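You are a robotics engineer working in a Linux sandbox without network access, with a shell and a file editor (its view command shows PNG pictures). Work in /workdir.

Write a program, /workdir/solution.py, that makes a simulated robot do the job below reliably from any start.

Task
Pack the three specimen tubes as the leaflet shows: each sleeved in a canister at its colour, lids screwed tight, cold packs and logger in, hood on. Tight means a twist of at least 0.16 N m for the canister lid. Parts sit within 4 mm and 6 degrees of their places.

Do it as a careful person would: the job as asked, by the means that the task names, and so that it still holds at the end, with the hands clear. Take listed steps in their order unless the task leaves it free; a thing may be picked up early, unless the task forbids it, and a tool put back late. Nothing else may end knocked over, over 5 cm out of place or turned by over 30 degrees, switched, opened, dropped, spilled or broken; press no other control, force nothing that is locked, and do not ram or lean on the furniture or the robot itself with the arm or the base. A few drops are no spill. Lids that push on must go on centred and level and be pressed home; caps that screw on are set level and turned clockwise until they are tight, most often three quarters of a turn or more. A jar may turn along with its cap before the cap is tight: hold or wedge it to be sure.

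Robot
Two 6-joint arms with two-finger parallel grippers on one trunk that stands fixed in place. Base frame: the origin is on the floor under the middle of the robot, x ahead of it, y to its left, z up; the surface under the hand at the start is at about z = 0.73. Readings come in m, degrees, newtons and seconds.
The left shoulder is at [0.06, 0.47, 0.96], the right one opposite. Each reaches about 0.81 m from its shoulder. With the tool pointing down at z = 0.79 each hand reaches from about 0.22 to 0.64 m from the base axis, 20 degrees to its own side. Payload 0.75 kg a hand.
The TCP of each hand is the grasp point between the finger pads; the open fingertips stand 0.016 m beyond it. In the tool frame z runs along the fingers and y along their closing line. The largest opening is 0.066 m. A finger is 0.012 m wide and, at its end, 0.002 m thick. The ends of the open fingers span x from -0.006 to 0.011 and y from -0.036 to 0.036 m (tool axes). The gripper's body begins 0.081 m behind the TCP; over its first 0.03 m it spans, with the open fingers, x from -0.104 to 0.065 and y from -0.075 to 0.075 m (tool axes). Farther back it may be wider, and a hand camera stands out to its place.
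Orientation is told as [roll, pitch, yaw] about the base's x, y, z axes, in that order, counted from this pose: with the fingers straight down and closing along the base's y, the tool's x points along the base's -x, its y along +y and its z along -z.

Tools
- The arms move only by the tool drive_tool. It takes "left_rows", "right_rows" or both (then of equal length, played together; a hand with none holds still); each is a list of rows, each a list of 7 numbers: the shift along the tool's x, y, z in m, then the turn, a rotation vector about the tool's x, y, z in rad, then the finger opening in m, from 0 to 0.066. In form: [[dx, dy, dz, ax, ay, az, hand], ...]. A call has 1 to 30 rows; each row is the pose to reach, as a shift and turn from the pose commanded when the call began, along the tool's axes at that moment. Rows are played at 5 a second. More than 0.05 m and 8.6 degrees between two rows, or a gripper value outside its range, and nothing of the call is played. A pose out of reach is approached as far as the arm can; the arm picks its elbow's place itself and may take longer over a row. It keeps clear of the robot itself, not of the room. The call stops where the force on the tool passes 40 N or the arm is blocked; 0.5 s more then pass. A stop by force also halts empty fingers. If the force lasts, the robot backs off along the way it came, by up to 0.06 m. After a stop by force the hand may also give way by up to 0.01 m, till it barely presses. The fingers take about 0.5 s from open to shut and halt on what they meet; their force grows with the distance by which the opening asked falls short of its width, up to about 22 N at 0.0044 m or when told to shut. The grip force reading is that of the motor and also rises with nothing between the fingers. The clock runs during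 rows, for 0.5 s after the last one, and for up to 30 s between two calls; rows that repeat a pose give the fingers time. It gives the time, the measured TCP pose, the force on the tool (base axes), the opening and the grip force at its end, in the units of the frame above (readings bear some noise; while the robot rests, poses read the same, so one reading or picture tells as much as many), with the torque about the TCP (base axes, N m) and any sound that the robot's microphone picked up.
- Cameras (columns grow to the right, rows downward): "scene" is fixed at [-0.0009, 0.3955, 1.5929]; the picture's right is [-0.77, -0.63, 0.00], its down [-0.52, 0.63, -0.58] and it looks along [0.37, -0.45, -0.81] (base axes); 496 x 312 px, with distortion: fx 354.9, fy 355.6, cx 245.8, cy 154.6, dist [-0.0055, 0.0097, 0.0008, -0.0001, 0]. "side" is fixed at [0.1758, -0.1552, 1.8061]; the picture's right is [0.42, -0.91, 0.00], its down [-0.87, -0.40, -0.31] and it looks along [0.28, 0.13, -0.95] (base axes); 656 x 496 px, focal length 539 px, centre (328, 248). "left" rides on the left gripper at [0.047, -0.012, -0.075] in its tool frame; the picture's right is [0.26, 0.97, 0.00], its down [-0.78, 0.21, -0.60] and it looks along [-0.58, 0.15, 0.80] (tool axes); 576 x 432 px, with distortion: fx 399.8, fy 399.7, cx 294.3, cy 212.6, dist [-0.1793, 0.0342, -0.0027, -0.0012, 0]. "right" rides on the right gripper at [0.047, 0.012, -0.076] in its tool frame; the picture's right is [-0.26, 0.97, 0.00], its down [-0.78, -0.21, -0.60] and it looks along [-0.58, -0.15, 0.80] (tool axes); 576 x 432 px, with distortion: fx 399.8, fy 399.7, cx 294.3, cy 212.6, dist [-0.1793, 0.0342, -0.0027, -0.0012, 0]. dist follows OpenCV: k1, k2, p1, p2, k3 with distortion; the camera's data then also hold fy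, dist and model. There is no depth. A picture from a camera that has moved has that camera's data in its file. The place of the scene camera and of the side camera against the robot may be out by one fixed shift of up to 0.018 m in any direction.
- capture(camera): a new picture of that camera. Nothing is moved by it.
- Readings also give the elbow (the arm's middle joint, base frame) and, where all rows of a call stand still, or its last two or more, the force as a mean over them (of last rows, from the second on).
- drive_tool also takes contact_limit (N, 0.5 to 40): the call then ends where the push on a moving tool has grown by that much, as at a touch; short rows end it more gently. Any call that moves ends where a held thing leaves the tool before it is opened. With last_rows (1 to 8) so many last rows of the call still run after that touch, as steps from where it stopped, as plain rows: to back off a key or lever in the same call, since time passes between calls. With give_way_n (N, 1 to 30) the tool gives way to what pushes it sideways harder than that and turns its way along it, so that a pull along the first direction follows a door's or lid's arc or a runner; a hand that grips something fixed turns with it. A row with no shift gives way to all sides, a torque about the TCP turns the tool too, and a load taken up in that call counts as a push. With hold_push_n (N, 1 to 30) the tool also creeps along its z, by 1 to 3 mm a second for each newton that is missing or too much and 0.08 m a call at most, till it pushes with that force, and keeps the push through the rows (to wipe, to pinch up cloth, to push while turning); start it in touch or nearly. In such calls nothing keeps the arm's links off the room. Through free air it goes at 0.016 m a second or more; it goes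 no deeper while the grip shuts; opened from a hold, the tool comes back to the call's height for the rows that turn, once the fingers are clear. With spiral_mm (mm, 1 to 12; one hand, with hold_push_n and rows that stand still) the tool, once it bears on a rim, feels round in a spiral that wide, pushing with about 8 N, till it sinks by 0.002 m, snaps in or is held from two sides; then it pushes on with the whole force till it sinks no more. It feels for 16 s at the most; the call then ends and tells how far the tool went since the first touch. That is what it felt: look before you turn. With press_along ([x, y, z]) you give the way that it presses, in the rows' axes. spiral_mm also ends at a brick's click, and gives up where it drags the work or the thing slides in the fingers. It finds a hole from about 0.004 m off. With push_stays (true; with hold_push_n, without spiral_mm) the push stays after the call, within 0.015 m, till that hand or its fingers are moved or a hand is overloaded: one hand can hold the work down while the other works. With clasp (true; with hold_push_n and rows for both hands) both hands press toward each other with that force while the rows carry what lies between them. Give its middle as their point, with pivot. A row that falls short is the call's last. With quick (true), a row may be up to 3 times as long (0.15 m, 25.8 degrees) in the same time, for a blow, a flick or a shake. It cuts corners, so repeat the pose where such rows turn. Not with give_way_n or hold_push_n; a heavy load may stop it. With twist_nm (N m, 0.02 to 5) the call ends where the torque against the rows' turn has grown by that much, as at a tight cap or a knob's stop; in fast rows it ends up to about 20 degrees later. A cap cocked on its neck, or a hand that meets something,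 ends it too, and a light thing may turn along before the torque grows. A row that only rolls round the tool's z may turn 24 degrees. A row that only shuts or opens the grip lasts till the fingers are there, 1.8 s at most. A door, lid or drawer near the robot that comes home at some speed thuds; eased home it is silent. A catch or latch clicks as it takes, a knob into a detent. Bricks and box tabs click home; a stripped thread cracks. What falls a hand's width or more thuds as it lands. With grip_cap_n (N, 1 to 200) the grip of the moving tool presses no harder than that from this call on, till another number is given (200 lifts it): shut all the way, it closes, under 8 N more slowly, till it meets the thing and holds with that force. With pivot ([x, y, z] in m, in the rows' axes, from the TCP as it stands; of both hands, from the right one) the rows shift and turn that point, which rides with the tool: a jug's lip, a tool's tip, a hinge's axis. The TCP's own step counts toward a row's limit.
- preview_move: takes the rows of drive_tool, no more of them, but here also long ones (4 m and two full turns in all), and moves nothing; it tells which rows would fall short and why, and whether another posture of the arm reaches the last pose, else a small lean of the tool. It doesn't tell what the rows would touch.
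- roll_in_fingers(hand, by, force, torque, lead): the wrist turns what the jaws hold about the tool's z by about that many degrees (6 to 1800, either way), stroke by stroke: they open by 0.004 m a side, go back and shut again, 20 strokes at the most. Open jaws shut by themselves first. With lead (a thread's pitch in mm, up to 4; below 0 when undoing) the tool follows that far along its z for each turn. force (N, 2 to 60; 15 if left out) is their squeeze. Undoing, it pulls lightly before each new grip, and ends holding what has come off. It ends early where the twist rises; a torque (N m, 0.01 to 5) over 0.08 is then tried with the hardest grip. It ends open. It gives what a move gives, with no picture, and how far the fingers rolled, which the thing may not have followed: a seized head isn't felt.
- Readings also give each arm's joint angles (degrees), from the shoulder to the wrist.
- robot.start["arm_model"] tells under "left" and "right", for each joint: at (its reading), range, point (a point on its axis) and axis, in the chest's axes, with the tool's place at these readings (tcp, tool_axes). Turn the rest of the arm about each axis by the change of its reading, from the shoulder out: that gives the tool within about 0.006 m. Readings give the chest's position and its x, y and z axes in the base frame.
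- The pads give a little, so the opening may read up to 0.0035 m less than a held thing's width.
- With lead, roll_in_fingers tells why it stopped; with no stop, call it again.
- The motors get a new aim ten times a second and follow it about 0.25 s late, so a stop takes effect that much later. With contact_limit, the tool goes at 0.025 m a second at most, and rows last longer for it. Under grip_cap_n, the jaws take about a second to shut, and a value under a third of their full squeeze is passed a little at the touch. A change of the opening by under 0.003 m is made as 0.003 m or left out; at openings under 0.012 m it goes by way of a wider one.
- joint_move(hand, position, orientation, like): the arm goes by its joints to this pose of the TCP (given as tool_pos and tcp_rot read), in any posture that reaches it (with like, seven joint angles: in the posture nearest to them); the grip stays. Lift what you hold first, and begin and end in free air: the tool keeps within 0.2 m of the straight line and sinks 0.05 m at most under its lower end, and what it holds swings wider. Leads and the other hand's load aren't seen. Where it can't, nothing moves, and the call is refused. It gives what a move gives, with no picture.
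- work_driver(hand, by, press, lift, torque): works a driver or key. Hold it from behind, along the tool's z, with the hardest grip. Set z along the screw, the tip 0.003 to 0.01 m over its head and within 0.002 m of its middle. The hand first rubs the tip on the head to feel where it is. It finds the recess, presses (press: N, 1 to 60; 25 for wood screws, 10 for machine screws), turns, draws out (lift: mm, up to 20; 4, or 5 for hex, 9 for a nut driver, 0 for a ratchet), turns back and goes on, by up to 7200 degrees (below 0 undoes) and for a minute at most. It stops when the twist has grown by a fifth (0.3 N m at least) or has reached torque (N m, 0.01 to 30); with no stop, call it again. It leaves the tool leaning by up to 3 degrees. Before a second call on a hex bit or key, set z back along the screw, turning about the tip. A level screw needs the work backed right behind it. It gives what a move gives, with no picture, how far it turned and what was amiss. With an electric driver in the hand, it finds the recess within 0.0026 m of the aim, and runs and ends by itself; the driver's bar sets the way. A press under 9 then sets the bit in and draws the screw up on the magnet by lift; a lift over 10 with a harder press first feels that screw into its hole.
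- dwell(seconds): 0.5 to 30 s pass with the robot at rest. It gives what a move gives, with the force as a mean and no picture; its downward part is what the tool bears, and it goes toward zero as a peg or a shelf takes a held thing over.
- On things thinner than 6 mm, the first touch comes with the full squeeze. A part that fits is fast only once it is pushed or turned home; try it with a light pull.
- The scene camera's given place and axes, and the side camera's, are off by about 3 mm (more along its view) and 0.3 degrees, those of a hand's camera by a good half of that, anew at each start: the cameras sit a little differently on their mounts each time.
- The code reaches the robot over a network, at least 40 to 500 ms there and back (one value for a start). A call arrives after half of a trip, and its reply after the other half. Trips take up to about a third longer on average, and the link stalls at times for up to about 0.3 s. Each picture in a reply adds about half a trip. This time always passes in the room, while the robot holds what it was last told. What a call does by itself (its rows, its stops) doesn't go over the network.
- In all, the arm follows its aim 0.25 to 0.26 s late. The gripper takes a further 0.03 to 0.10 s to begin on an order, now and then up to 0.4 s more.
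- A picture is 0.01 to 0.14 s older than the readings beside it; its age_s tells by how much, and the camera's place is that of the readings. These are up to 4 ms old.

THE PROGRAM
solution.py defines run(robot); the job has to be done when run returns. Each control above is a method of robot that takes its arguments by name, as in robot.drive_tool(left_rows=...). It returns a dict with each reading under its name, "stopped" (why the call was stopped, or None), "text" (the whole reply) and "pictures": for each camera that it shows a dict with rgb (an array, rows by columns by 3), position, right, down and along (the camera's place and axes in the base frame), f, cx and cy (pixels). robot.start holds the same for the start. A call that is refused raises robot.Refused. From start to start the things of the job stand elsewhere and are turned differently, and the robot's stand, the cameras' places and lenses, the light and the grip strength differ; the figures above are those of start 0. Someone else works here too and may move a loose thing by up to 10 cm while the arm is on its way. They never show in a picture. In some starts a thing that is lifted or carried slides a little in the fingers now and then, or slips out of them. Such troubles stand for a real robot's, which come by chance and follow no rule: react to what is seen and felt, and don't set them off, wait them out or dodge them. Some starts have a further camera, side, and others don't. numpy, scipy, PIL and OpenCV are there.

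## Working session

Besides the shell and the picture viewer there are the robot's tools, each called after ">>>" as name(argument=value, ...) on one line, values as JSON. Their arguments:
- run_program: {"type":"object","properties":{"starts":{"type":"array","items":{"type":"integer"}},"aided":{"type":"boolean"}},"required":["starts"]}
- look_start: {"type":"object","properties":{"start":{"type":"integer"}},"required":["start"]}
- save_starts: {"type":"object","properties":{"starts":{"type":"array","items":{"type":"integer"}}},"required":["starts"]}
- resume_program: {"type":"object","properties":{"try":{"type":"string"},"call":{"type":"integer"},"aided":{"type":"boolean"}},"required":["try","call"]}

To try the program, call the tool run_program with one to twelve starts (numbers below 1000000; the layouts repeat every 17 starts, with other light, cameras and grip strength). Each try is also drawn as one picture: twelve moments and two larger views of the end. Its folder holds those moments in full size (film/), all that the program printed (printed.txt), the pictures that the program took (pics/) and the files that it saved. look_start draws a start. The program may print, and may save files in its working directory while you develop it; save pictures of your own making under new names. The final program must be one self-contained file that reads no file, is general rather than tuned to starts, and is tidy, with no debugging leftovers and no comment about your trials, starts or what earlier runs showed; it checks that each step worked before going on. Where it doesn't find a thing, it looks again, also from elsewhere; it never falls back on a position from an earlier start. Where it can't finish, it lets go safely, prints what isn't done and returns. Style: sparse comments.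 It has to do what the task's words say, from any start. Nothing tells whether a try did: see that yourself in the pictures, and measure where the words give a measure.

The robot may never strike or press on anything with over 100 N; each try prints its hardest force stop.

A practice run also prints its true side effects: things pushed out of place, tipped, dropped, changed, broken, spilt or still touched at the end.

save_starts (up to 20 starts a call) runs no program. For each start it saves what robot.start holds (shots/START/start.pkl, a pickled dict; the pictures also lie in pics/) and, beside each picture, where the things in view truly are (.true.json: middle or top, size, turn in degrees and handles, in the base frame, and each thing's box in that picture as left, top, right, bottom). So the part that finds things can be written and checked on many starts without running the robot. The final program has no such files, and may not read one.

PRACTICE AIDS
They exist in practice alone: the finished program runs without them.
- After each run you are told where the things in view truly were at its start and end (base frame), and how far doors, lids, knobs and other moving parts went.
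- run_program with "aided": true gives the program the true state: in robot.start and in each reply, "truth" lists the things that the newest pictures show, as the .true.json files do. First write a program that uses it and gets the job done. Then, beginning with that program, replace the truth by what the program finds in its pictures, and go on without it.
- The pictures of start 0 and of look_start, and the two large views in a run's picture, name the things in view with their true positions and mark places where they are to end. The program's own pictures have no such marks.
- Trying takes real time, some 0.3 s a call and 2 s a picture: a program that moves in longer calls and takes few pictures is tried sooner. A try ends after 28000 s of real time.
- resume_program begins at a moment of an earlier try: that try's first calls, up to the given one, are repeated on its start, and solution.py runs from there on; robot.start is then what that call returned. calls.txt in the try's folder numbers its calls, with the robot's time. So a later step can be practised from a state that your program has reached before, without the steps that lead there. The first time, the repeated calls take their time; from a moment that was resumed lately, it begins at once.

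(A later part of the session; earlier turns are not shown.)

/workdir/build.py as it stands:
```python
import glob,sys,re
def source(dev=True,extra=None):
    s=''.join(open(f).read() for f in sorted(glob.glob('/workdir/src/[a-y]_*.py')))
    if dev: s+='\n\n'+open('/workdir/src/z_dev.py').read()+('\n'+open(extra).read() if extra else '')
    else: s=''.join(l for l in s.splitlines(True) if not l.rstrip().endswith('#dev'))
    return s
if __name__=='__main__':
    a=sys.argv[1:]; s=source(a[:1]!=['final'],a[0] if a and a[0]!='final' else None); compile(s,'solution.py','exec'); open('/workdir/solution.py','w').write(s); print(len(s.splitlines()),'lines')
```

>>> run_program(starts=[1,5,8,9,14,15], aided=true)

```text
start 1: the program ran to its end; ended at 392 s after 139 calls; force stops 0; side effects: none; picture: runs/012_start1/film.png
truly, at the start (base frame, m): square canister middle [0.5, 0.329, 0.767], turned 108.0 degrees; absorbent sleeve middle [0.535, 0.25, 0.776], turned -90.0 degrees; red capped specimen tube middle [0.61, 0.17, 0.786], turned -90.0 degrees; square canister middle [0.455, 0.17, 0.771], turned -90.0 degrees; absorbent sleeve middle [0.553, 0.168, 0.776], turned 4.0 degrees; yellow capped specimen tube middle [0.61, 0.09, 0.786], turned -90.0 degrees; square canister middle [0.464, 0.087, 0.771], turned 100.0 degrees; absorbent sleeve middle [0.552, 0.057, 0.776], turned -161.0 degrees; green capped specimen tube middle [0.61, 0.25, 0.786], turned -90.0 degrees; slim cold pack middle [0.27, -0.537, 0.739], turned -92.0 degrees; slim cold pack middle [0.352, -0.347, 0.775], turned -90.0 degrees; slim cold pack middle [0.408, -0.463, 0.775], turned -90.0 degrees; slim cold pack middle [0.408, -0.347, 0.775], turned -90.0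 degrees; temperature logger middle [0.35, -0.18, 0.776], turned -90.0 degrees; shipper hood middle [0.545, -0.415, 0.801], turned -90.0 degrees; canister lid middle [0.403, 0.325, 0.76], turned -33.0 degrees
truly, at the end (base frame, m): square canister middle [0.5, 0.329, 0.767], turned 108.0 degrees; absorbent sleeve middle [0.535, 0.25, 0.776], turned -90.0 degrees; red capped specimen tube middle [0.61, 0.17, 0.786], turned -90.0 degrees; square canister middle [0.455, 0.17, 0.771], turned -90.0 degrees; absorbent sleeve middle [0.553, 0.168, 0.776], turned 4.0 degrees; yellow capped specimen tube middle [0.61, 0.09, 0.786], turned -90.0 degrees; square canister middle [0.464, 0.087, 0.771], turned 100.0 degrees; absorbent sleeve middle [0.552, 0.057, 0.776], turned -161.0 degrees; green capped specimen tube middle [0.61, 0.25, 0.786], turned -90.0 degrees; slim cold pack middle [0.561, -0.056, 0.787], turned -90.0 degrees; slim cold pack middle [0.352, -0.347, 0.775], turned -90.0 degrees; slim cold pack middle [0.408, -0.463, 0.775], turned -90.0 degrees; slim cold pack middle [0.408, -0.347, 0.775], turned -90.0 degrees; temperature logger middle [0.35, -0.18, 0.776], turned -90.0 degrees; shipper hood middle [0.504, -0.121, 0.837], turned -90.0 degrees; canister lid middle [0.403, 0.325, 0.76], turned -33.0 degrees
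Packed: all steps are done.
cpu 64 setbacks 0

start 5: the program ran to its end; ended at 500 s after 194 calls; force stops 0; side effects: none; picture: runs/012_start5/film.png
truly, at the start (base frame, m): square canister middle [0.455, 0.35, 0.771], turned -90.0 degrees; absorbent sleeve middle [0.535, 0.35, 0.776], turned -90.0 degrees; red capped specimen tube middle [0.61, 0.27, 0.786], turned -90.0 degrees; square canister middle [0.455, 0.27, 0.771], turned -90.0 degrees; absorbent sleeve middle [0.535, 0.27, 0.776], turned -90.0 degrees; yellow capped specimen tube middle [0.61, 0.19, 0.786], turned -90.0 degrees; square canister middle [0.455, 0.19, 0.771], turned -90.0 degrees; absorbent sleeve middle [0.535, 0.19, 0.776], turned -90.0 degrees; green capped specimen tube middle [0.61, 0.35, 0.786], turned -90.0 degrees; slim cold pack middle [0.272, -0.341, 0.739], turned -90.0 degrees; slim cold pack middle [0.352, -0.247, 0.775], turned -90.0 degrees; slim cold pack middle [0.394, -0.497, 0.739], turned 14.0 degrees; slim cold pack middle [0.408, -0.247, 0.775], turned -90.0 degrees; temperature logger middle [0.35, -0.08, 0.776], turned -90.0 degrees; shipper hood middle [0.574, -0.327, 0.801], turned -89.0 degrees; canister lid middle [0.323, 0.364, 0.763], turned 1.0 degrees
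truly, at the end (base frame, m): square canister middle [0.455, 0.35, 0.771], turned -90.0 degrees; absorbent sleeve middle [0.535, 0.35, 0.776], turned -90.0 degrees; red capped specimen tube middle [0.61, 0.27, 0.786], turned -90.0 degrees; square canister middle [0.455, 0.27, 0.771], turned -90.0 degrees; absorbent sleeve middle [0.535, 0.27, 0.776], turned -90.0 degrees; yellow capped specimen tube middle [0.61, 0.19, 0.786], turned -90.0 degrees; square canister middle [0.455, 0.19, 0.771], turned -90.0 degrees; absorbent sleeve middle [0.535, 0.19, 0.776], turned -90.0 degrees; green capped specimen tube middle [0.61, 0.35, 0.786], turned -90.0 degrees; slim cold pack middle [0.447, 0.042, 0.787], turned 90.0 degrees; slim cold pack middle [0.352, -0.247, 0.775], turned -90.0 degrees; slim cold pack middle [0.561, 0.044, 0.787], turned 90.0 degrees; slim cold pack middle [0.408, -0.247, 0.775], turned -90.0 degrees; temperature logger middle [0.35, -0.08, 0.776], turned -90.0 degrees; shipper hood middle [0.505, -0.02, 0.837], turned -90.0 degrees; canister lid middle [0.323, 0.364, 0.763], turned 1.0 degrees
Packed: all steps are done.
cpu 83 setbacks 0

start 8: the program ran to its end; ended at 415 s after 147 calls; force stops 0; side effects: none; picture: runs/012_start8/film.png
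truly, at the start (base frame, m): square canister middle [0.455, 0.4, 0.771], turned -90.0 degrees; absorbent sleeve middle [0.518, 0.503, 0.747], turned 175.0 degrees; red capped specimen tube middle [0.61, 0.32, 0.786], turned -90.0 degrees; square canister middle [0.466, 0.309, 0.771], turned -74.0 degrees; absorbent sleeve middle [0.533, 0.349, 0.776], turned 157.0 degrees; yellow capped specimen tube middle [0.61, 0.24, 0.786], turned -90.0 degrees; square canister middle [0.429, 0.222, 0.771], turned -22.0 degrees; absorbent sleeve middle [0.542, 0.214, 0.776], turned 136.0 degrees; green capped specimen tube middle [0.61, 0.4, 0.786], turned -90.0 degrees; slim cold pack middle [0.316, -0.311, 0.771], turned 103.0 degrees; slim cold pack middle [0.27, -0.185, 0.739], turned 94.0 degrees; slim cold pack middle [0.408, -0.313, 0.775], turned -90.0 degrees; slim cold pack middle [0.408, -0.197, 0.775], turned -90.0 degrees; temperature logger middle [0.35, -0.03, 0.776], turned -90.0 degrees; shipper hood middle [0.545, -0.265, 0.801], turned -90.0 degrees; canister lid middle [0.36, 0.417, 0.763], turned 160.0 degrees
truly, at the end (base frame, m): square canister middle [0.455, 0.4, 0.771], turned -90.0 degrees; absorbent sleeve middle [0.518, 0.503, 0.747], turned 175.0 degrees; red capped specimen tube middle [0.61, 0.32, 0.786], turned -90.0 degrees; square canister middle [0.466, 0.309, 0.771], turned -74.0 degrees; absorbent sleeve middle [0.533, 0.349, 0.776], turned 157.0 degrees; yellow capped specimen tube middle [0.61, 0.24, 0.786], turned -90.0 degrees; square canister middle [0.429, 0.222, 0.771], turned -22.0 degrees; absorbent sleeve middle [0.542, 0.214, 0.776], turned 136.0 degrees; green capped specimen tube middle [0.61, 0.4, 0.786], turned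 -90.0 degrees; slim cold pack middle [0.316, -0.311, 0.771], turned 103.0 degrees; slim cold pack middle [0.561, 0.092, 0.787], turned -91.0 degrees; slim cold pack middle [0.408, -0.313, 0.775], turned -90.0 degrees; slim cold pack middle [0.408, -0.197, 0.775], turned -90.0 degrees; temperature logger middle [0.35, -0.03, 0.776], turned -90.0 degrees; shipper hood middle [0.505, 0.03, 0.837], turned -91.0 degrees; canister lid middle [0.36, 0.417, 0.763], turned 160.0 degrees
Packed: all steps are done.
cpu 77 setbacks 0

start 9: the program ran to its end; ended at 385 s after 134 calls; force stops 0; side effects: none; picture: runs/012_start9/film.png
truly, at the start (base frame, m): square canister middle [0.471, 0.305, 0.771], turned 24.0 degrees; absorbent sleeve middle [0.553, 0.311, 0.776], turned -36.0 degrees; red capped specimen tube middle [0.61, 0.22, 0.786], turned -90.0 degrees; square canister middle [0.455, 0.22, 0.771], turned -90.0 degrees; absorbent sleeve middle [0.522, 0.212, 0.776], turned -146.0 degrees; yellow capped specimen tube middle [0.61, 0.14, 0.786], turned -90.0 degrees; square canister middle [0.46, 0.11, 0.771], turned -32.0 degrees; absorbent sleeve middle [0.553, 0.109, 0.776], turned -38.0 degrees; green capped specimen tube middle [0.61, 0.3, 0.786], turned -90.0 degrees; slim cold pack middle [0.264, -0.432, 0.739], turned 76.0 degrees; slim cold pack middle [0.352, -0.297, 0.775], turned -90.0 degrees; slim cold pack middle [0.408, -0.413, 0.775], turned -90.0 degrees; slim cold pack middle [0.408, -0.297, 0.775], turned -90.0 degrees; temperature logger middle [0.35, -0.13, 0.776], turned -90.0 degrees; shipper hood middle [0.545, -0.365, 0.801], turned -90.0 degrees; canister lid middle [0.349, 0.327, 0.763], turned -141.0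 degrees
truly, at the end (base frame, m): square canister middle [0.471, 0.305, 0.771], turned 24.0 degrees; absorbent sleeve middle [0.553, 0.311, 0.776], turned -36.0 degrees; red capped specimen tube middle [0.61, 0.22, 0.786], turned -90.0 degrees; square canister middle [0.455, 0.22, 0.771], turned -90.0 degrees; absorbent sleeve middle [0.522, 0.212, 0.776], turned -146.0 degrees; yellow capped specimen tube middle [0.61, 0.14, 0.786], turned -90.0 degrees; square canister middle [0.46, 0.11, 0.771], turned -32.0 degrees; absorbent sleeve middle [0.553, 0.109, 0.776], turned -38.0 degrees; green capped specimen tube middle [0.61, 0.3, 0.786], turned -90.0 degrees; slim cold pack middle [0.562, -0.006, 0.787], turned -90.0 degrees; slim cold pack middle [0.352, -0.297, 0.775], turned -90.0 degrees; slim cold pack middle [0.408, -0.413, 0.775], turned -90.0 degrees; slim cold pack middle [0.408, -0.297, 0.775], turned -90.0 degrees; temperature logger middle [0.35, -0.13, 0.776], turned -90.0 degrees; shipper hood middle [0.505, -0.069, 0.837], turned -90.0 degrees; canister lid middle [0.349, 0.327, 0.763], turned -141.0 degrees
Packed: all steps are done.
cpu 61 setbacks 0

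start 14: the program ran to its end; ended at 266 s after 99 calls; force stops 0; side effects: none; picture: runs/012_start14/film.png
truly, at the start (base frame, m): square canister middle [0.467, 0.384, 0.771], turned -64.0 degrees; absorbent sleeve middle [0.543, 0.399, 0.776], turned 66.0 degrees; red capped specimen tube middle [0.61, 0.27, 0.786], turned -90.0 degrees; square canister middle [0.464, 0.262, 0.771], turned 11.0 degrees; absorbent sleeve middle [0.567, 0.304, 0.776], turned 88.0 degrees; yellow capped specimen tube middle [0.61, 0.19, 0.786], turned -90.0 degrees; square canister middle [0.458, 0.168, 0.771], turned 58.0 degrees; absorbent sleeve middle [0.531, 0.176, 0.776], turned 153.0 degrees; green capped specimen tube middle [0.61, 0.35, 0.786], turned -90.0 degrees; slim cold pack middle [0.32, -0.494, 0.742], turned 135.0 degrees; slim cold pack middle [0.311, -0.299, 0.771], turned -88.0 degrees; slim cold pack middle [0.408, -0.363, 0.775], turned -90.0 degrees; slim cold pack middle [0.408, -0.247, 0.775], turned -90.0 degrees; temperature logger middle [0.35, -0.08, 0.776], turned -90.0 degrees; shipper hood middle [0.545, -0.315, 0.801], turned -90.0 degrees; canister lid middle [0.366, 0.416, 0.761], turned 171.0 degrees
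truly, at the end (base frame, m): square canister middle [0.467, 0.384, 0.771], turned -64.0 degrees; absorbent sleeve middle [0.543, 0.399, 0.776], turned 66.0 degrees; red capped specimen tube middle [0.61, 0.27, 0.786], turned -90.0 degrees; square canister middle [0.464, 0.262, 0.771], turned 11.0 degrees; absorbent sleeve middle [0.567, 0.304, 0.776], turned 88.0 degrees; yellow capped specimen tube middle [0.61, 0.19, 0.786], turned -90.0 degrees; square canister middle [0.458, 0.168, 0.771], turned 58.0 degrees; absorbent sleeve middle [0.531, 0.176, 0.776], turned 153.0 degrees; green capped specimen tube middle [0.61, 0.35, 0.786], turned -90.0 degrees; slim cold pack middle [0.561, 0.043, 0.787], turned 90.0 degrees; slim cold pack middle [0.311, -0.299, 0.771], turned -88.0 degrees; slim cold pack middle [0.408, -0.363, 0.775], turned -90.0 degrees; slim cold pack middle [0.408, -0.247, 0.775], turned -90.0 degrees; temperature logger middle [0.35, -0.08, 0.776], turned -90.0 degrees; shipper hood middle [0.505, -0.02, 0.837], turned -90.0 degrees; canister lid middle [0.366, 0.416, 0.761], turned 171.0 degrees
Packed: all steps are done.
cpu 52 setbacks 0

start 15: the program ran to its end; ended at 478 s after 193 calls; force stops 0; side effects: none; picture: runs/012_start15/film.png
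truly, at the start (base frame, m): square canister middle [0.518, 0.403, 0.771], turned -99.0 degrees; absorbent sleeve middle [0.588, 0.335, 0.776], turned -61.0 degrees; red capped specimen tube middle [0.66, 0.27, 0.786], turned -90.0 degrees; square canister middle [0.505, 0.27, 0.771], turned -90.0 degrees; absorbent sleeve middle [0.585, 0.27, 0.776], turned -90.0 degrees; yellow capped specimen tube middle [0.66, 0.19, 0.786], turned -90.0 degrees; square canister middle [0.505, 0.19, 0.771], turned -90.0 degrees; absorbent sleeve middle [0.562, 0.176, 0.776], turned -164.0 degrees; green capped specimen tube middle [0.66, 0.35, 0.786], turned -90.0 degrees; slim cold pack middle [0.376, -0.495, 0.742], turned 145.0 degrees; slim cold pack middle [0.402, -0.247, 0.775], turned -90.0 degrees; slim cold pack middle [0.458, -0.363, 0.775], turned -90.0 degrees; slim cold pack middle [0.458, -0.247, 0.775], turned -90.0 degrees; temperature logger middle [0.4, -0.08, 0.776], turned -90.0 degrees; shipper hood middle [0.595, -0.315, 0.801], turned -90.0 degrees; canister lid middle [0.369, 0.391, 0.763], turned -108.0 degrees
truly, at the end (base frame, m): square canister middle [0.518, 0.403, 0.771], turned -99.0 degrees; absorbent sleeve middle [0.588, 0.335, 0.776], turned -61.0 degrees; red capped specimen tube middle [0.66, 0.27, 0.786], turned -90.0 degrees; square canister middle [0.505, 0.27, 0.771], turned -90.0 degrees; absorbent sleeve middle [0.585, 0.27, 0.776], turned -90.0 degrees; yellow capped specimen tube middle [0.66, 0.19, 0.786], turned -90.0 degrees; square canister middle [0.505, 0.19, 0.771], turned -90.0 degrees; absorbent sleeve middle [0.562, 0.176, 0.776], turned -164.0 degrees; green capped specimen tube middle [0.66, 0.35, 0.786], turned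 -90.0 degrees; slim cold pack middle [0.612, 0.044, 0.787], turned -89.0 degrees; slim cold pack middle [0.402, -0.247, 0.775], turned -90.0 degrees; slim cold pack middle [0.458, -0.363, 0.775], turned -90.0 degrees; slim cold pack middle [0.458, -0.247, 0.775], turned -90.0 degrees; temperature logger middle [0.4, -0.08, 0.776], turned -90.0 degrees; shipper hood middle [0.555, -0.02, 0.837], turned -90.0 degrees; canister lid middle [0.369, 0.391, 0.763], turned -108.0 degrees
Packed: all steps are done.
cpu 74 setbacks 0
```

```bash
cd /workdir && cat src/z_dev.py n.sh && python build.py
```

```text
# ---- dev only
import pickle, time, os, sys
np.set_printoptions(precision=2, suppress=True, linewidth=200)
NOTES = []
def note(*a):
    s = ' '.join(str(x) for x in a); NOTES.append(s)
    if os.environ.get('V'): print(s)
def show(T):
    e = Rotation.from_matrix(T[:3, :3])
    return '(%.1f %.1f %.1f | yaw %.1f tilt %.1f)' % (*(T[:3, 3] / MM), math.atan2(T[1, 0], T[0, 0]) / DEG, between(T[:3, 2], EZ) / DEG)
def mmdeg(d): return np.round(np.r_[d[:3] / MM, d[3:] / DEG], 1)
def overlay(sight, pic, chosen=None, s=1.5):
    im = cv2.resize(pic.rgb[..., ::-1].copy(), None, fx=s, fy=s, interpolation=cv2.INTER_CUBIC)
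    B = sight.bodies(pic, *(chosen or []))
    for ch, col in ((sight.fixtures, (255, 255, 0)), (chosen or sight.parts, (255, 0, 255))):
        if ch:
            for u in Outline(pic, B, ch, 4.0).uv: cv2.circle(im, tuple(np.round(((u + 0.5) * s - 0.5) * 8).astype(int).tolist()), 6, col, -1, cv2.LINE_AA, 3)
    return im
class Rec:
    def __init__(self, robot):
        self.r, self.start, self.Refused, self.log = robot, robot.start, robot.Refused, []
    def __getattr__(self, name):
        def f(**k):
            try: rep = getattr(self.r, name)(**k)
            except self.Refused as e:
                self.log.append((name, k, str(e))); note('REFUSED', name, e); raise
            c = dict(rep); c['pictures'] = {n: {a: b for a, b in p.items() if a != 'rgb'} for n, p in (rep.get('pictures') or {}).items()}
            self.log.append((name, k, c)); NOTES.append('#%d %s %s' % (len(self.log), name, k.get('camera') or rep.get('stopped') or ''))
            return rep
        return f
class Done(BaseException): pass
class Replay:
    class Refused(Exception): pass
    def __init__(self, folder):
        import glob
        self.start, self.log = pickle.load(open(folder + '/log.pkl', 'rb')); self.i = 0
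        files = sorted(glob.glob(folder + '/pics/*.png'), key=lambda f: int(f.split('/')[-1].split('_')[0]))
        files = [f for f in files if not f.split('/')[-1].startswith('000_')]
        self.files = dict(zip([i for i, l in enumerate(self.log) if l[0] == 'capture'], files)); self.stop = 1e9
    def reply(self, i):
        n, k, rep = self.log[i]
        if n == 'capture': rep['pictures'][k['camera']]['rgb'] = cv2.imread(self.files[i])[..., ::-1]
        return rep
    def __getattr__(self, name):
        def f(**k):
            if self.i >= min(len(self.log), self.stop): raise Done('end')
            n, k0, rep = self.log[self.i]
            if n != name or set(k) != set(k0): raise Done('diverged at %d: %s %s vs %s %s' % (self.i + 1, name, list(k), n, list(k0)))
            self.i += 1
            if isinstance(rep, str): raise self.Refused(rep)
            return self.reply(self.i - 1)
        return f
def recorded(main):
    def run(robot):
        import traceback
        r = Rec(robot); t = time.process_time()
        try: main(r)
        except Exception as e: print('CRASH', repr(e)[:100]); NOTES.append(traceback.format_exc())
        finally:
            pickle.dump((dict(robot.start), r.log), open('log.pkl', 'wb')); open('notes.txt', 'w').write('\n'.join(NOTES) + '\n')
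            print('cpu %.0f' % (time.process_time() - t), 'setbacks', sum('SETBACK' in n for n in NOTES))
    return run
if 'run' in globals(): run_final = run; run = recorded(run)
#!/bin/bash
grep -v '^#\|^servo\|^seed\|^homes\|flip\|^calib\|^move\|^found\|^settle\|^at grip' /workdir/runs/$1/notes.txt | sed 's/  */ /g'
2453 lines
```

>>> run_program(starts=[19,20,21,23,25,28,29,31,32,33], aided=true)

```text
start 19: the program ran to its end; ended at 1180 s after 443 calls; force stops 0; side effects: none; picture: runs/013_start19/film.png
truly, at the start (base frame, m): square canister middle [0.455, 0.25, 0.771], turned -90.0 degrees; absorbent sleeve middle [0.524, 0.282, 0.776], turned 12.0 degrees; red capped specimen tube middle [0.61, 0.17, 0.786], turned -90.0 degrees; square canister middle [0.455, 0.17, 0.771], turned -90.0 degrees; absorbent sleeve middle [0.535, 0.17, 0.776], turned -90.0 degrees; yellow capped specimen tube middle [0.61, 0.09, 0.786], turned -90.0 degrees; square canister middle [0.471, 0.058, 0.771], turned 119.0 degrees; absorbent sleeve middle [0.56, 0.055, 0.776], turned 43.0 degrees; green capped specimen tube middle [0.61, 0.25, 0.786], turned -90.0 degrees; slim cold pack middle [0.348, -0.599, 0.739], turned -3.0 degrees; slim cold pack middle [0.352, -0.347, 0.775], turned -90.0 degrees; slim cold pack middle [0.408, -0.463, 0.775], turned -90.0 degrees; slim cold pack middle [0.408, -0.347, 0.775], turned -90.0 degrees; temperature logger middle [0.35, -0.18, 0.776], turned -90.0 degrees; shipper hood middle [0.545, -0.415, 0.801], turned -90.0 degrees; canister lid middle [0.371, 0.282, 0.763], turned 151.0 degrees
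truly, at the end (base frame, m): square canister middle [0.506, -0.042, 0.787], turned 90.0 degrees; absorbent sleeve middle [0.506, -0.043, 0.796], turned 29.0 degrees; red capped specimen tube middle [0.507, -0.044, 0.808], turned -123.0 degrees; square canister middle [0.506, -0.12, 0.787], turned 90.0 degrees; absorbent sleeve middle [0.506, -0.12, 0.796], turned -152.0 degrees; yellow capped specimen tube middle [0.505, -0.12, 0.808], turned -89.0 degrees; square canister middle [0.505, -0.197, 0.787], turned 90.0 degrees; absorbent sleeve middle [0.506, -0.197, 0.796], turned -31.0 degrees; green capped specimen tube middle [0.506, -0.197, 0.808], turned -163.0 degrees; slim cold pack middle [0.348, -0.599, 0.739], turned -3.0 degrees; slim cold pack middle [0.352, -0.347, 0.775], turned -90.0 degrees; slim cold pack middle [0.408, -0.463, 0.775], turned -90.0 degrees; slim cold pack middle [0.408, -0.347, 0.775], turned -90.0 degrees; temperature logger middle [0.35, -0.18, 0.776], turned -90.0 degrees; shipper hood middle [0.545, -0.415, 0.801], turned -90.0 degrees; canister lid middle [0.371, 0.282, 0.763], turned 151.0 degrees
Stopped (the left hand is off its course). Not done: lids screwed tight, cold packs in, logger in, hood on.
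cpu 162 setbacks 8

start 20: the program ran to its end; ended at 1622 s after 680 calls; force stops 0; side effects: none; picture: runs/013_start20/film.png
truly, at the start (base frame, m): square canister middle [0.461, 0.318, 0.769], turned 161.0 degrees; absorbent sleeve middle [0.562, 0.362, 0.747], turned 177.0 degrees; red capped specimen tube middle [0.61, 0.17, 0.786], turned -90.0 degrees; square canister middle [0.437, 0.205, 0.771], turned -72.0 degrees; absorbent sleeve middle [0.505, 0.216, 0.776], turned -25.0 degrees; yellow capped specimen tube middle [0.61, 0.09, 0.786], turned -90.0 degrees; square canister middle [0.457, 0.123, 0.771], turned 124.0 degrees; absorbent sleeve middle [0.535, 0.09, 0.776], turned -90.0 degrees; green capped specimen tube middle [0.61, 0.25, 0.786], turned -90.0 degrees; slim cold pack middle [0.409, -0.598, 0.739], turned -157.0 degrees; slim cold pack middle [0.352, -0.347, 0.775], turned -90.0 degrees; slim cold pack middle [0.408, -0.463, 0.775], turned -90.0 degrees; slim cold pack middle [0.408, -0.347, 0.775], turned -90.0 degrees; temperature logger middle [0.35, -0.18, 0.776], turned -90.0 degrees; shipper hood middle [0.545, -0.415, 0.801], turned -90.0 degrees; canister lid middle [0.329, 0.273, 0.763], turned 132.0 degrees
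truly, at the end (base frame, m): square canister middle [0.507, -0.044, 0.787], turned 0.0 degrees; absorbent sleeve middle [0.508, -0.044, 0.796], turned -136.0 degrees; red capped specimen tube middle [0.344, -0.08, 0.782], turned -79.0 degrees; square canister middle [0.506, -0.122, 0.787], turned 90.0 degrees; absorbent sleeve middle [0.505, -0.123, 0.796], turned -46.0 degrees; yellow capped specimen tube middle [0.506, -0.122, 0.808], turned -90.0 degrees; square canister middle [0.505, -0.198, 0.787], turned 0.0 degrees; absorbent sleeve middle [0.504, -0.197, 0.796], turned -151.0 degrees; green capped specimen tube middle [0.504, -0.198, 0.808], turned -146.0 degrees; slim cold pack middle [0.409, -0.598, 0.739], turned -157.0 degrees; slim cold pack middle [0.352, -0.347, 0.775], turned -90.0 degrees; slim cold pack middle [0.408, -0.463, 0.775], turned -90.0 degrees; slim cold pack middle [0.408, -0.347, 0.775], turned -90.0 degrees; temperature logger middle [0.35, -0.18, 0.776], turned -90.0 degrees; shipper hood middle [0.545, -0.415, 0.801], turned -90.0 degrees; canister lid middle [0.329, 0.273, 0.763], turned 132.0 degrees
Stopped (the red tube does not go in). Not done: tubes in the sleeves, lids screwed tight, cold packs in, logger in, hood on.
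cpu 223 setbacks 8

start 21: the program ran to its end; ended at 1652 s after 641 calls; force stops 0; side effects: none; picture: runs/013_start21/film.png
truly, at the start (base frame, m): square canister middle [0.455, 0.3, 0.771], turned -90.0 degrees; absorbent sleeve middle [0.497, 0.405, 0.747], turned -1.0 degrees; red capped specimen tube middle [0.61, 0.22, 0.786], turned -90.0 degrees; square canister middle [0.48, 0.238, 0.771], turned -95.0 degrees; absorbent sleeve middle [0.549, 0.218, 0.776], turned -36.0 degrees; yellow capped specimen tube middle [0.61, 0.14, 0.786], turned -90.0 degrees; square canister middle [0.47, 0.108, 0.771], turned -111.0 degrees; absorbent sleeve middle [0.545, 0.137, 0.776], turned -74.0 degrees; green capped specimen tube middle [0.61, 0.3, 0.786], turned -90.0 degrees; slim cold pack middle [0.352, -0.413, 0.775], turned -90.0 degrees; slim cold pack middle [0.352, -0.297, 0.775], turned -90.0 degrees; slim cold pack middle [0.408, -0.413, 0.775], turned -90.0 degrees; slim cold pack middle [0.408, -0.297, 0.775], turned -90.0 degrees; temperature logger middle [0.35, -0.13, 0.776], turned -90.0 degrees; shipper hood middle [0.545, -0.365, 0.801], turned -90.0 degrees; canister lid middle [0.314, 0.308, 0.763], turned -45.0 degrees
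truly, at the end (base frame, m): square canister middle [0.506, 0.009, 0.787], turned -89.0 degrees; absorbent sleeve middle [0.506, 0.008, 0.796], turned -153.0 degrees; red capped specimen tube middle [0.506, 0.008, 0.808], turned -105.0 degrees; square canister middle [0.505, -0.07, 0.787], turned 180.0 degrees; absorbent sleeve middle [0.506, -0.069, 0.796], turned -32.0 degrees; yellow capped specimen tube middle [0.507, -0.068, 0.808], turned -75.0 degrees; square canister middle [0.505, -0.147, 0.787], turned 178.0 degrees; absorbent sleeve middle [0.505, -0.146, 0.796], turned -136.0 degrees; green capped specimen tube middle [0.506, -0.145, 0.808], turned -61.0 degrees; slim cold pack middle [0.448, -0.133, 0.787], turned -90.0 degrees; slim cold pack middle [0.562, -0.007, 0.787], turned 90.0 degrees; slim cold pack middle [0.449, -0.005, 0.787], turned -90.0 degrees; slim cold pack middle [0.562, -0.132, 0.787], turned -90.0 degrees; temperature logger middle [0.449, -0.068, 0.788], turned -91.0 degrees; shipper hood middle [0.505, -0.07, 0.837], turned -90.0 degrees; canister lid middle [0.506, 0.009, 0.832], turned 1.0 degrees
Packed: all steps are done.
cpu 215 setbacks 1

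start 23: the program ran to its end; ended at 1936 s after 649 calls; force stops 0; side effects: none; picture: runs/013_start23/film.png
truly, at the start (base frame, m): square canister middle [0.455, 0.25, 0.771], turned -90.0 degrees; absorbent sleeve middle [0.529, 0.299, 0.776], turned 65.0 degrees; red capped specimen tube middle [0.61, 0.17, 0.786], turned -90.0 degrees; square canister middle [0.455, 0.17, 0.771], turned -90.0 degrees; absorbent sleeve middle [0.56, 0.21, 0.776], turned 146.0 degrees; yellow capped specimen tube middle [0.61, 0.09, 0.786], turned -90.0 degrees; square canister middle [0.455, 0.09, 0.771], turned -90.0 degrees; absorbent sleeve middle [0.516, 0.071, 0.776], turned -134.0 degrees; green capped specimen tube middle [0.61, 0.25, 0.786], turned -90.0 degrees; slim cold pack middle [0.343, -0.588, 0.739], turned 177.0 degrees; slim cold pack middle [0.352, -0.347, 0.775], turned -90.0 degrees; slim cold pack middle [0.408, -0.463, 0.775], turned -90.0 degrees; slim cold pack middle [0.408, -0.347, 0.775], turned -90.0 degrees; temperature logger middle [0.35, -0.18, 0.776], turned -90.0 degrees; shipper hood middle [0.545, -0.415, 0.801], turned -90.0 degrees; canister lid middle [0.317, 0.325, 0.759], turned -129.0 degrees
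truly, at the end (base frame, m): square canister middle [0.505, -0.042, 0.787], turned 89.0 degrees; absorbent sleeve middle [0.506, -0.041, 0.796], turned 80.0 degrees; red capped specimen tube middle [0.505, -0.041, 0.808], turned -92.0 degrees; square canister middle [0.505, -0.12, 0.787], turned 92.0 degrees; absorbent sleeve middle [0.504, -0.12, 0.796], turned 102.0 degrees; yellow capped specimen tube middle [0.505, -0.12, 0.808], turned -86.0 degrees; square canister middle [0.505, -0.198, 0.787], turned 180.0 degrees; absorbent sleeve middle [0.506, -0.197, 0.796], turned 180.0 degrees; green capped specimen tube middle [0.506, -0.197, 0.808], turned -149.0 degrees; slim cold pack middle [0.563, -0.057, 0.787], turned 90.0 degrees; slim cold pack middle [0.448, -0.057, 0.787], turned -90.0 degrees; slim cold pack middle [0.448, -0.182, 0.787], turned -91.0 degrees; slim cold pack middle [0.561, -0.183, 0.787], turned -90.0 degrees; shipper hood middle [0.505, -0.12, 0.837], turned -90.0 degrees; canister lid middle [0.505, -0.042, 0.832], turned 16.0 degrees; canister lid middle [0.505, -0.12, 0.832], turned 87.0 degrees
Packed: all steps are done.
cpu 232 setbacks 1

start 25: the program ran to its end; ended at 3277 s after 1277 calls; force stops 0; side effects: ship pack on the floor; picture: runs/013_start25/film.png
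truly, at the start (base frame, m): square canister middle [0.455, 0.4, 0.771], turned -90.0 degrees; absorbent sleeve middle [0.518, 0.503, 0.747], turned 175.0 degrees; red capped specimen tube middle [0.61, 0.32, 0.786], turned -90.0 degrees; square canister middle [0.466, 0.309, 0.771], turned -74.0 degrees; absorbent sleeve middle [0.533, 0.349, 0.776], turned 157.0 degrees; yellow capped specimen tube middle [0.61, 0.24, 0.786], turned -90.0 degrees; square canister middle [0.429, 0.222, 0.771], turned -22.0 degrees; absorbent sleeve middle [0.542, 0.214, 0.776], turned 136.0 degrees; green capped specimen tube middle [0.61, 0.4, 0.786], turned -90.0 degrees; slim cold pack middle [0.316, -0.311, 0.771], turned 103.0 degrees; slim cold pack middle [0.27, -0.185, 0.739], turned 94.0 degrees; slim cold pack middle [0.408, -0.313, 0.775], turned -90.0 degrees; slim cold pack middle [0.408, -0.197, 0.775], turned -90.0 degrees; temperature logger middle [0.35, -0.03, 0.776], turned -90.0 degrees; shipper hood middle [0.545, -0.265, 0.801], turned -90.0 degrees; canister lid middle [0.36, 0.417, 0.763], turned 160.0 degrees
truly, at the end (base frame, m): square canister middle [0.505, 0.109, 0.787], turned -89.0 degrees; absorbent sleeve middle [0.506, 0.108, 0.796], turned 151.0 degrees; red capped specimen tube middle [0.506, 0.108, 0.808], turned -120.0 degrees; square canister middle [0.505, 0.031, 0.787], turned -90.0 degrees; absorbent sleeve middle [0.506, 0.03, 0.796], turned 127.0 degrees; yellow capped specimen tube middle [0.505, 0.031, 0.808], turned -123.0 degrees; square canister middle [0.506, -0.048, 0.787], turned -179.0 degrees; absorbent sleeve middle [0.507, -0.049, 0.796], turned 88.0 degrees; green capped specimen tube middle [0.508, -0.049, 0.808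], turned -150.0 degrees; slim cold pack middle [0.333, -0.777, 0.009], turned -68.0 degrees; slim cold pack middle [0.563, 0.093, 0.787], turned -89.0 degrees; slim cold pack middle [0.449, 0.092, 0.787], turned -89.0 degrees; slim cold pack middle [0.564, -0.033, 0.787], turned 90.0 degrees; temperature logger middle [0.35, -0.03, 0.776], turned -90.0 degrees; shipper hood middle [0.545, -0.265, 0.801], turned -90.0 degrees; canister lid middle [0.505, 0.109, 0.832], turned 89.0 degrees
Stopped (no cold pack is to be seen). Not done: cold packs in, logger in, hood on.
cpu 475 setbacks 8

start 28: the program ran to its end; ended at 1403 s after 553 calls; force stops 0; side effects: none; picture: runs/013_start28/film.png
truly, at the start (base frame, m): square canister middle [0.505, 0.3, 0.771], turned -90.0 degrees; absorbent sleeve middle [0.58, 0.348, 0.776], turned 3.0 degrees; red capped specimen tube middle [0.66, 0.22, 0.786], turned -90.0 degrees; square canister middle [0.505, 0.22, 0.771], turned -90.0 degrees; absorbent sleeve middle [0.567, 0.216, 0.776], turned 13.0 degrees; yellow capped specimen tube middle [0.66, 0.14, 0.786], turned -90.0 degrees; square canister middle [0.511, 0.148, 0.771], turned -4.0 degrees; absorbent sleeve middle [0.578, 0.162, 0.776], turned -2.0 degrees; green capped specimen tube middle [0.66, 0.3, 0.786], turned -90.0 degrees; slim cold pack middle [0.415, -0.516, 0.763], turned 175.0 degrees; slim cold pack middle [0.402, -0.297, 0.775], turned -90.0 degrees; slim cold pack middle [0.458, -0.413, 0.775], turned -90.0 degrees; slim cold pack middle [0.458, -0.297, 0.775], turned -90.0 degrees; temperature logger middle [0.4, -0.13, 0.776], turned -90.0 degrees; shipper hood middle [0.595, -0.365, 0.801], turned -90.0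 degrees; canister lid middle [0.363, 0.29, 0.763], turned 80.0 degrees
truly, at the end (base frame, m): square canister middle [0.556, 0.009, 0.787], turned 180.0 degrees; absorbent sleeve middle [0.555, 0.008, 0.796], turned 3.0 degrees; red capped specimen tube middle [0.556, 0.008, 0.808], turned -101.0 degrees; square canister middle [0.556, -0.07, 0.787], turned 90.0 degrees; absorbent sleeve middle [0.555, -0.071, 0.796], turned 74.0 degrees; yellow capped specimen tube middle [0.555, -0.071, 0.808], turned -72.0 degrees; square canister middle [0.555, -0.148, 0.787], turned 180.0 degrees; absorbent sleeve middle [0.556, -0.147, 0.796], turned -33.0 degrees; green capped specimen tube middle [0.556, -0.146, 0.808], turned 121.0 degrees; slim cold pack middle [0.415, -0.516, 0.763], turned 175.0 degrees; slim cold pack middle [0.402, -0.297, 0.775], turned -90.0 degrees; slim cold pack middle [0.458, -0.413, 0.775], turned -90.0 degrees; slim cold pack middle [0.458, -0.297, 0.775], turned -90.0 degrees; temperature logger middle [0.4, -0.13, 0.776], turned -90.0 degrees; shipper hood middle [0.595, -0.365, 0.801], turned -90.0 degrees; canister lid middle [0.556, 0.009, 0.832], turned 141.0 degrees
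Stopped (no cold pack can be brought). Not done: cold packs in, logger in, hood on.
cpu 198 setbacks 8

start 29: the program ran to its end; ended at 1540 s after 603 calls; force stops 0; side effects: none; picture: runs/013_start29/film.png
truly, at the start (base frame, m): square canister middle [0.482, 0.44, 0.771], turned -153.0 degrees; absorbent sleeve middle [0.593, 0.502, 0.748], turned -3.0 degrees; red capped specimen tube middle [0.61, 0.32, 0.786], turned -90.0 degrees; square canister middle [0.455, 0.32, 0.771], turned -90.0 degrees; absorbent sleeve middle [0.535, 0.32, 0.776], turned -90.0 degrees; yellow capped specimen tube middle [0.61, 0.24, 0.786], turned -90.0 degrees; square canister middle [0.457, 0.213, 0.771], turned -134.0 degrees; absorbent sleeve middle [0.548, 0.227, 0.776], turned 88.0 degrees; green capped specimen tube middle [0.61, 0.4, 0.786], turned -90.0 degrees; slim cold pack middle [0.377, -0.447, 0.739], turned 28.0 degrees; slim cold pack middle [0.352, -0.197, 0.775], turned -90.0 degrees; slim cold pack middle [0.408, -0.313, 0.775], turned -90.0 degrees; slim cold pack middle [0.408, -0.197, 0.775], turned -90.0 degrees; temperature logger middle [0.35, -0.03, 0.776], turned -90.0 degrees; shipper hood middle [0.545, -0.265, 0.801], turned -90.0 degrees; canister lid middle [0.375, 0.432, 0.763], turned 22.0 degrees
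truly, at the end (base frame, m): square canister middle [0.504, 0.109, 0.787], turned -178.0 degrees; absorbent sleeve middle [0.504, 0.109, 0.796], turned 167.0 degrees; red capped specimen tube middle [0.505, 0.108, 0.808], turned -150.0 degrees; square canister middle [0.504, 0.031, 0.787], turned -91.0 degrees; absorbent sleeve middle [0.504, 0.031, 0.796], turned -106.0 degrees; yellow capped specimen tube middle [0.503, 0.03, 0.808], turned -105.0 degrees; square canister middle [0.504, -0.047, 0.787], turned 90.0 degrees; absorbent sleeve middle [0.504, -0.048, 0.796], turned 37.0 degrees; green capped specimen tube middle [0.503, -0.048, 0.808], turned -150.0 degrees; slim cold pack middle [0.561, 0.094, 0.787], turned 90.0 degrees; slim cold pack middle [0.447, -0.033, 0.787], turned -90.0 degrees; slim cold pack middle [0.447, 0.094, 0.787], turned -89.0 degrees; slim cold pack middle [0.561, -0.032, 0.787], turned 90.0 degrees; temperature logger middle [0.447, 0.031, 0.788], turned -90.0 degrees; shipper hood middle [0.504, 0.031, 0.837], turned -90.0 degrees; canister lid middle [0.504, 0.109, 0.832], turned -20.0 degrees
Packed: all steps are done.
cpu 221 setbacks 0

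start 31: the program ran to its end; ended at 1975 s after 752 calls; force stops 0; side effects: none; picture: runs/013_start31/film.png
truly, at the start (base frame, m): square canister middle [0.467, 0.384, 0.771], turned -64.0 degrees; absorbent sleeve middle [0.543, 0.399, 0.776], turned 66.0 degrees; red capped specimen tube middle [0.61, 0.27, 0.786], turned -90.0 degrees; square canister middle [0.464, 0.262, 0.771], turned 11.0 degrees; absorbent sleeve middle [0.567, 0.304, 0.776], turned 88.0 degrees; yellow capped specimen tube middle [0.61, 0.19, 0.786], turned -90.0 degrees; square canister middle [0.458, 0.168, 0.771], turned 58.0 degrees; absorbent sleeve middle [0.531, 0.176, 0.776], turned 153.0 degrees; green capped specimen tube middle [0.61, 0.35, 0.786], turned -90.0 degrees; slim cold pack middle [0.32, -0.494, 0.742], turned 135.0 degrees; slim cold pack middle [0.311, -0.299, 0.771], turned -88.0 degrees; slim cold pack middle [0.408, -0.363, 0.775], turned -90.0 degrees; slim cold pack middle [0.408, -0.247, 0.775], turned -90.0 degrees; temperature logger middle [0.35, -0.08, 0.776], turned -90.0 degrees; shipper hood middle [0.545, -0.315, 0.801], turned -90.0 degrees; canister lid middle [0.366, 0.416, 0.761], turned 171.0 degrees
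truly, at the end (base frame, m): square canister middle [0.505, 0.058, 0.787], turned -91.0 degrees; absorbent sleeve middle [0.506, 0.057, 0.796], turned 30.0 degrees; red capped specimen tube middle [0.506, 0.056, 0.808], turned -107.0 degrees; square canister middle [0.505, -0.02, 0.787], turned 180.0 degrees; absorbent sleeve middle [0.505, -0.019, 0.796], turned 92.0 degrees; yellow capped specimen tube middle [0.505, -0.018, 0.808], turned -107.0 degrees; square canister middle [0.504, -0.099, 0.787], turned -91.0 degrees; absorbent sleeve middle [0.504, -0.1, 0.796], turned 78.0 degrees; green capped specimen tube middle [0.504, -0.1, 0.808], turned 145.0 degrees; slim cold pack middle [0.448, 0.043, 0.787], turned -90.0 degrees; slim cold pack middle [0.447, -0.084, 0.787], turned -90.0 degrees; slim cold pack middle [0.561, 0.043, 0.787], turned 90.0 degrees; slim cold pack middle [0.561, -0.085, 0.787], turned 90.0 degrees; temperature logger middle [0.448, -0.02, 0.788], turned -90.0 degrees; shipper hood middle [0.506, -0.019, 0.837], turned -90.0 degrees; canister lid middle [0.505, 0.058, 0.832], turned 50.0 degrees
Packed: all steps are done.
cpu 371 setbacks 6

start 32: the program ran to its end; ended at 1925 s after 807 calls; force stops 0; side effects: none; picture: runs/013_start32/film.png
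truly, at the start (base frame, m): square canister middle [0.518, 0.403, 0.771], turned -99.0 degrees; absorbent sleeve middle [0.588, 0.335, 0.776], turned -61.0 degrees; red capped specimen tube middle [0.66, 0.27, 0.786], turned -90.0 degrees; square canister middle [0.505, 0.27, 0.771], turned -90.0 degrees; absorbent sleeve middle [0.585, 0.27, 0.776], turned -90.0 degrees; yellow capped specimen tube middle [0.66, 0.19, 0.786], turned -90.0 degrees; square canister middle [0.505, 0.19, 0.771], turned -90.0 degrees; absorbent sleeve middle [0.562, 0.176, 0.776], turned -164.0 degrees; green capped specimen tube middle [0.66, 0.35, 0.786], turned -90.0 degrees; slim cold pack middle [0.376, -0.495, 0.742], turned 145.0 degrees; slim cold pack middle [0.402, -0.247, 0.775], turned -90.0 degrees; slim cold pack middle [0.458, -0.363, 0.775], turned -90.0 degrees; slim cold pack middle [0.458, -0.247, 0.775], turned -90.0 degrees; temperature logger middle [0.4, -0.08, 0.776], turned -90.0 degrees; shipper hood middle [0.595, -0.315, 0.801], turned -90.0 degrees; canister lid middle [0.369, 0.391, 0.763], turned -108.0 degrees
truly, at the end (base frame, m): square canister middle [0.556, 0.06, 0.787], turned -180.0 degrees; absorbent sleeve middle [0.555, 0.06, 0.796], turned -94.0 degrees; red capped specimen tube middle [0.555, 0.059, 0.808], turned -121.0 degrees; square canister middle [0.555, -0.019, 0.787], turned 90.0 degrees; absorbent sleeve middle [0.555, -0.019, 0.796], turned -140.0 degrees; yellow capped specimen tube middle [0.555, -0.02, 0.808], turned -112.0 degrees; square canister middle [0.555, -0.098, 0.787], turned 90.0 degrees; absorbent sleeve middle [0.554, -0.097, 0.796], turned 161.0 degrees; green capped specimen tube middle [0.553, -0.098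, 0.808], turned -73.0 degrees; slim cold pack middle [0.612, 0.043, 0.787], turned -90.0 degrees; slim cold pack middle [0.498, -0.081, 0.787], turned -90.0 degrees; slim cold pack middle [0.612, -0.081, 0.787], turned -90.0 degrees; slim cold pack middle [0.498, 0.045, 0.787], turned -89.0 degrees; temperature logger middle [0.498, -0.02, 0.788], turned -91.0 degrees; shipper hood middle [0.556, -0.018, 0.837], turned -90.0 degrees; canister lid middle [0.556, 0.06, 0.832], turned 163.0 degrees
Packed: all steps are done.
cpu 237 setbacks 2

start 33: the program ran to its end; ended at 1733 s after 709 calls; force stops 0; side effects: none; picture: runs/013_start33/film.png
truly, at the start (base frame, m): square canister middle [0.505, 0.35, 0.771], turned -90.0 degrees; absorbent sleeve middle [0.57, 0.366, 0.776], turned -106.0 degrees; red capped specimen tube middle [0.66, 0.27, 0.786], turned -90.0 degrees; square canister middle [0.505, 0.27, 0.771], turned -90.0 degrees; absorbent sleeve middle [0.599, 0.26, 0.776], turned -59.0 degrees; yellow capped specimen tube middle [0.66, 0.19, 0.786], turned -90.0 degrees; square canister middle [0.505, 0.19, 0.771], turned -90.0 degrees; absorbent sleeve middle [0.566, 0.148, 0.776], turned 96.0 degrees; green capped specimen tube middle [0.66, 0.35, 0.786], turned -90.0 degrees; slim cold pack middle [0.402, -0.363, 0.775], turned -90.0 degrees; slim cold pack middle [0.402, -0.247, 0.775], turned -90.0 degrees; slim cold pack middle [0.458, -0.363, 0.775], turned -90.0 degrees; slim cold pack middle [0.458, -0.247, 0.775], turned -90.0 degrees; temperature logger middle [0.4, -0.08, 0.776], turned -90.0 degrees; shipper hood middle [0.595, -0.315, 0.801], turned -90.0 degrees; canister lid middle [0.42, 0.35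, 0.763], turned -90.0 degrees
truly, at the end (base frame, m): square canister middle [0.555, 0.059, 0.787], turned -91.0 degrees; absorbent sleeve middle [0.556, 0.059, 0.796], turned -119.0 degrees; red capped specimen tube middle [0.556, 0.059, 0.808], turned -106.0 degrees; square canister middle [0.556, -0.02, 0.787], turned 90.0 degrees; absorbent sleeve middle [0.556, -0.02, 0.796], turned -55.0 degrees; yellow capped specimen tube middle [0.556, -0.02, 0.808], turned -85.0 degrees; square canister middle [0.555, -0.098, 0.787], turned -180.0 degrees; absorbent sleeve middle [0.556, -0.097, 0.796], turned 43.0 degrees; green capped specimen tube middle [0.555, -0.097, 0.808], turned -58.0 degrees; slim cold pack middle [0.612, -0.083, 0.787], turned -90.0 degrees; slim cold pack middle [0.613, 0.044, 0.787], turned 89.0 degrees; slim cold pack middle [0.498, 0.044, 0.787], turned 90.0 degrees; slim cold pack middle [0.498, -0.082, 0.787], turned -90.0 degrees; temperature logger middle [0.499, -0.019, 0.788], turned -90.0 degrees; shipper hood middle [0.555, -0.019, 0.837], turned -91.0 degrees; canister lid middle [0.555, 0.059, 0.832], turned -75.0 degrees
Packed: all steps are done.
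cpu 209 setbacks 1
```

```bash
cd /workdir && for s in 19 20 21 23 25 28 31 32 33; do echo "== $s"; grep -n 'SETBACK\|^STEP' runs/013_start$s/notes.txt | cut -c1-170; done
```

```text
== 19
2:STEP finding the parts
163:STEP canisters in the pockets
334:STEP sleeves in the canisters
504:STEP tubes in the sleeves
668:STEP lids screwed tight
805:SETBACK the right hand is off its course
815:SETBACK the lid is no longer where it was
850:SETBACK the lid is no longer where it was
887:SETBACK the lid is no longer where it was
961:SETBACK the left hand is off its course
979:SETBACK the left hand is off its course
997:SETBACK the left hand is off its course
1012:SETBACK the left hand is off its course
== 20
2:STEP finding the parts
186:STEP canisters in the pockets
418:STEP sleeves in the canisters
642:STEP tubes in the sleeves
901:SETBACK the red tube does not go in
1014:SETBACK the red tube does not go in
1127:SETBACK the red tube does not go in
1237:SETBACK the red tube does not go in
1338:SETBACK the red tube does not go in
1445:SETBACK the red tube does not go in
1561:SETBACK the red tube does not go in
1676:SETBACK the red tube does not go in
== 21
2:STEP finding the parts
170:STEP canisters in the pockets
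341:STEP sleeves in the canisters
514:STEP tubes in the sleeves
648:STEP lids screwed tight
659:SETBACK the lid is no longer where it was
1056:STEP cold packs in
1267:STEP logger in
1309:STEP hood on
== 23
2:STEP finding the parts
164:STEP canisters in the pockets
172:SETBACK the canister is no longer where it was
379:STEP sleeves in the canisters
563:STEP tubes in the sleeves
711:STEP lids screwed tight
1068:STEP cold packs in
1278:STEP logger in
1326:STEP hood on
== 25
2:STEP finding the parts
317:STEP canisters in the pockets
452:STEP sleeves in the canisters
594:STEP tubes in the sleeves
735:STEP lids screwed tight
1095:STEP cold packs in
1402:SETBACK stopped in row 6 (right hand): the held thing left the tool; the commanded pose is now the measured one
1891:SETBACK no cold pack is to be seen
2163:SETBACK no cold pack is to be seen
2434:SETBACK no cold pack is to be seen
2705:SETBACK no cold pack is to be seen
2974:SETBACK no cold pack is to be seen
3239:SETBACK no cold pack is to be seen
3516:SETBACK no cold pack is to be seen
== 28
2:STEP finding the parts
161:STEP canisters in the pockets
409:STEP sleeves in the canisters
578:STEP tubes in the sleeves
741:STEP lids screwed tight
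1132:STEP cold packs in
1133:SETBACK no cold pack can be brought
1135:SETBACK no cold pack can be brought
1137:SETBACK no cold pack can be brought
1139:SETBACK no cold pack can be brought
1141:SETBACK no cold pack can be brought
1143:SETBACK no cold pack can be brought
1145:SETBACK no cold pack can be brought
1147:SETBACK no cold pack can be brought
== 31
2:STEP finding the parts
268:STEP canisters in the pockets
443:STEP sleeves in the canisters
587:STEP tubes in the sleeves
729:STEP lids screwed tight
864:SETBACK the lid is no longer where it was
1174:STEP cold packs in
1214:SETBACK missed the cold pack in the other hand
1235:SETBACK missed the cold pack in the other hand
1251:SETBACK stopped in row 16 (right hand): the held thing left the tool; the commanded pose is now the measured one
1256:SETBACK joint_move was refused: it found no way there; nothing moved
1421:SETBACK left hand out of reach, approached as far as the arm can: row 4 (row 4: the arm would meet the robot's body; short by 0.006 m and 0.0 degrees)
1549:STEP logger in
1595:STEP hood on
== 32
2:STEP finding the parts
450:STEP canisters in the pockets
469:SETBACK stopped in row 1 (left hand): the held thing left the tool; the commanded pose is now the measured one
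678:STEP sleeves in the canisters
855:STEP tubes in the sleeves
868:SETBACK stopped in row 7 (left hand): the held thing left the tool; the commanded pose is now the measured one
1025:STEP lids screwed tight
1432:STEP cold packs in
1658:STEP logger in
1702:STEP hood on
== 33
2:STEP finding the parts
163:STEP canisters in the pockets
171:SETBACK the canister is no longer where it was
392:STEP sleeves in the canisters
587:STEP tubes in the sleeves
718:STEP lids screwed tight
1107:STEP cold packs in
1324:STEP logger in
1398:STEP hood on
```

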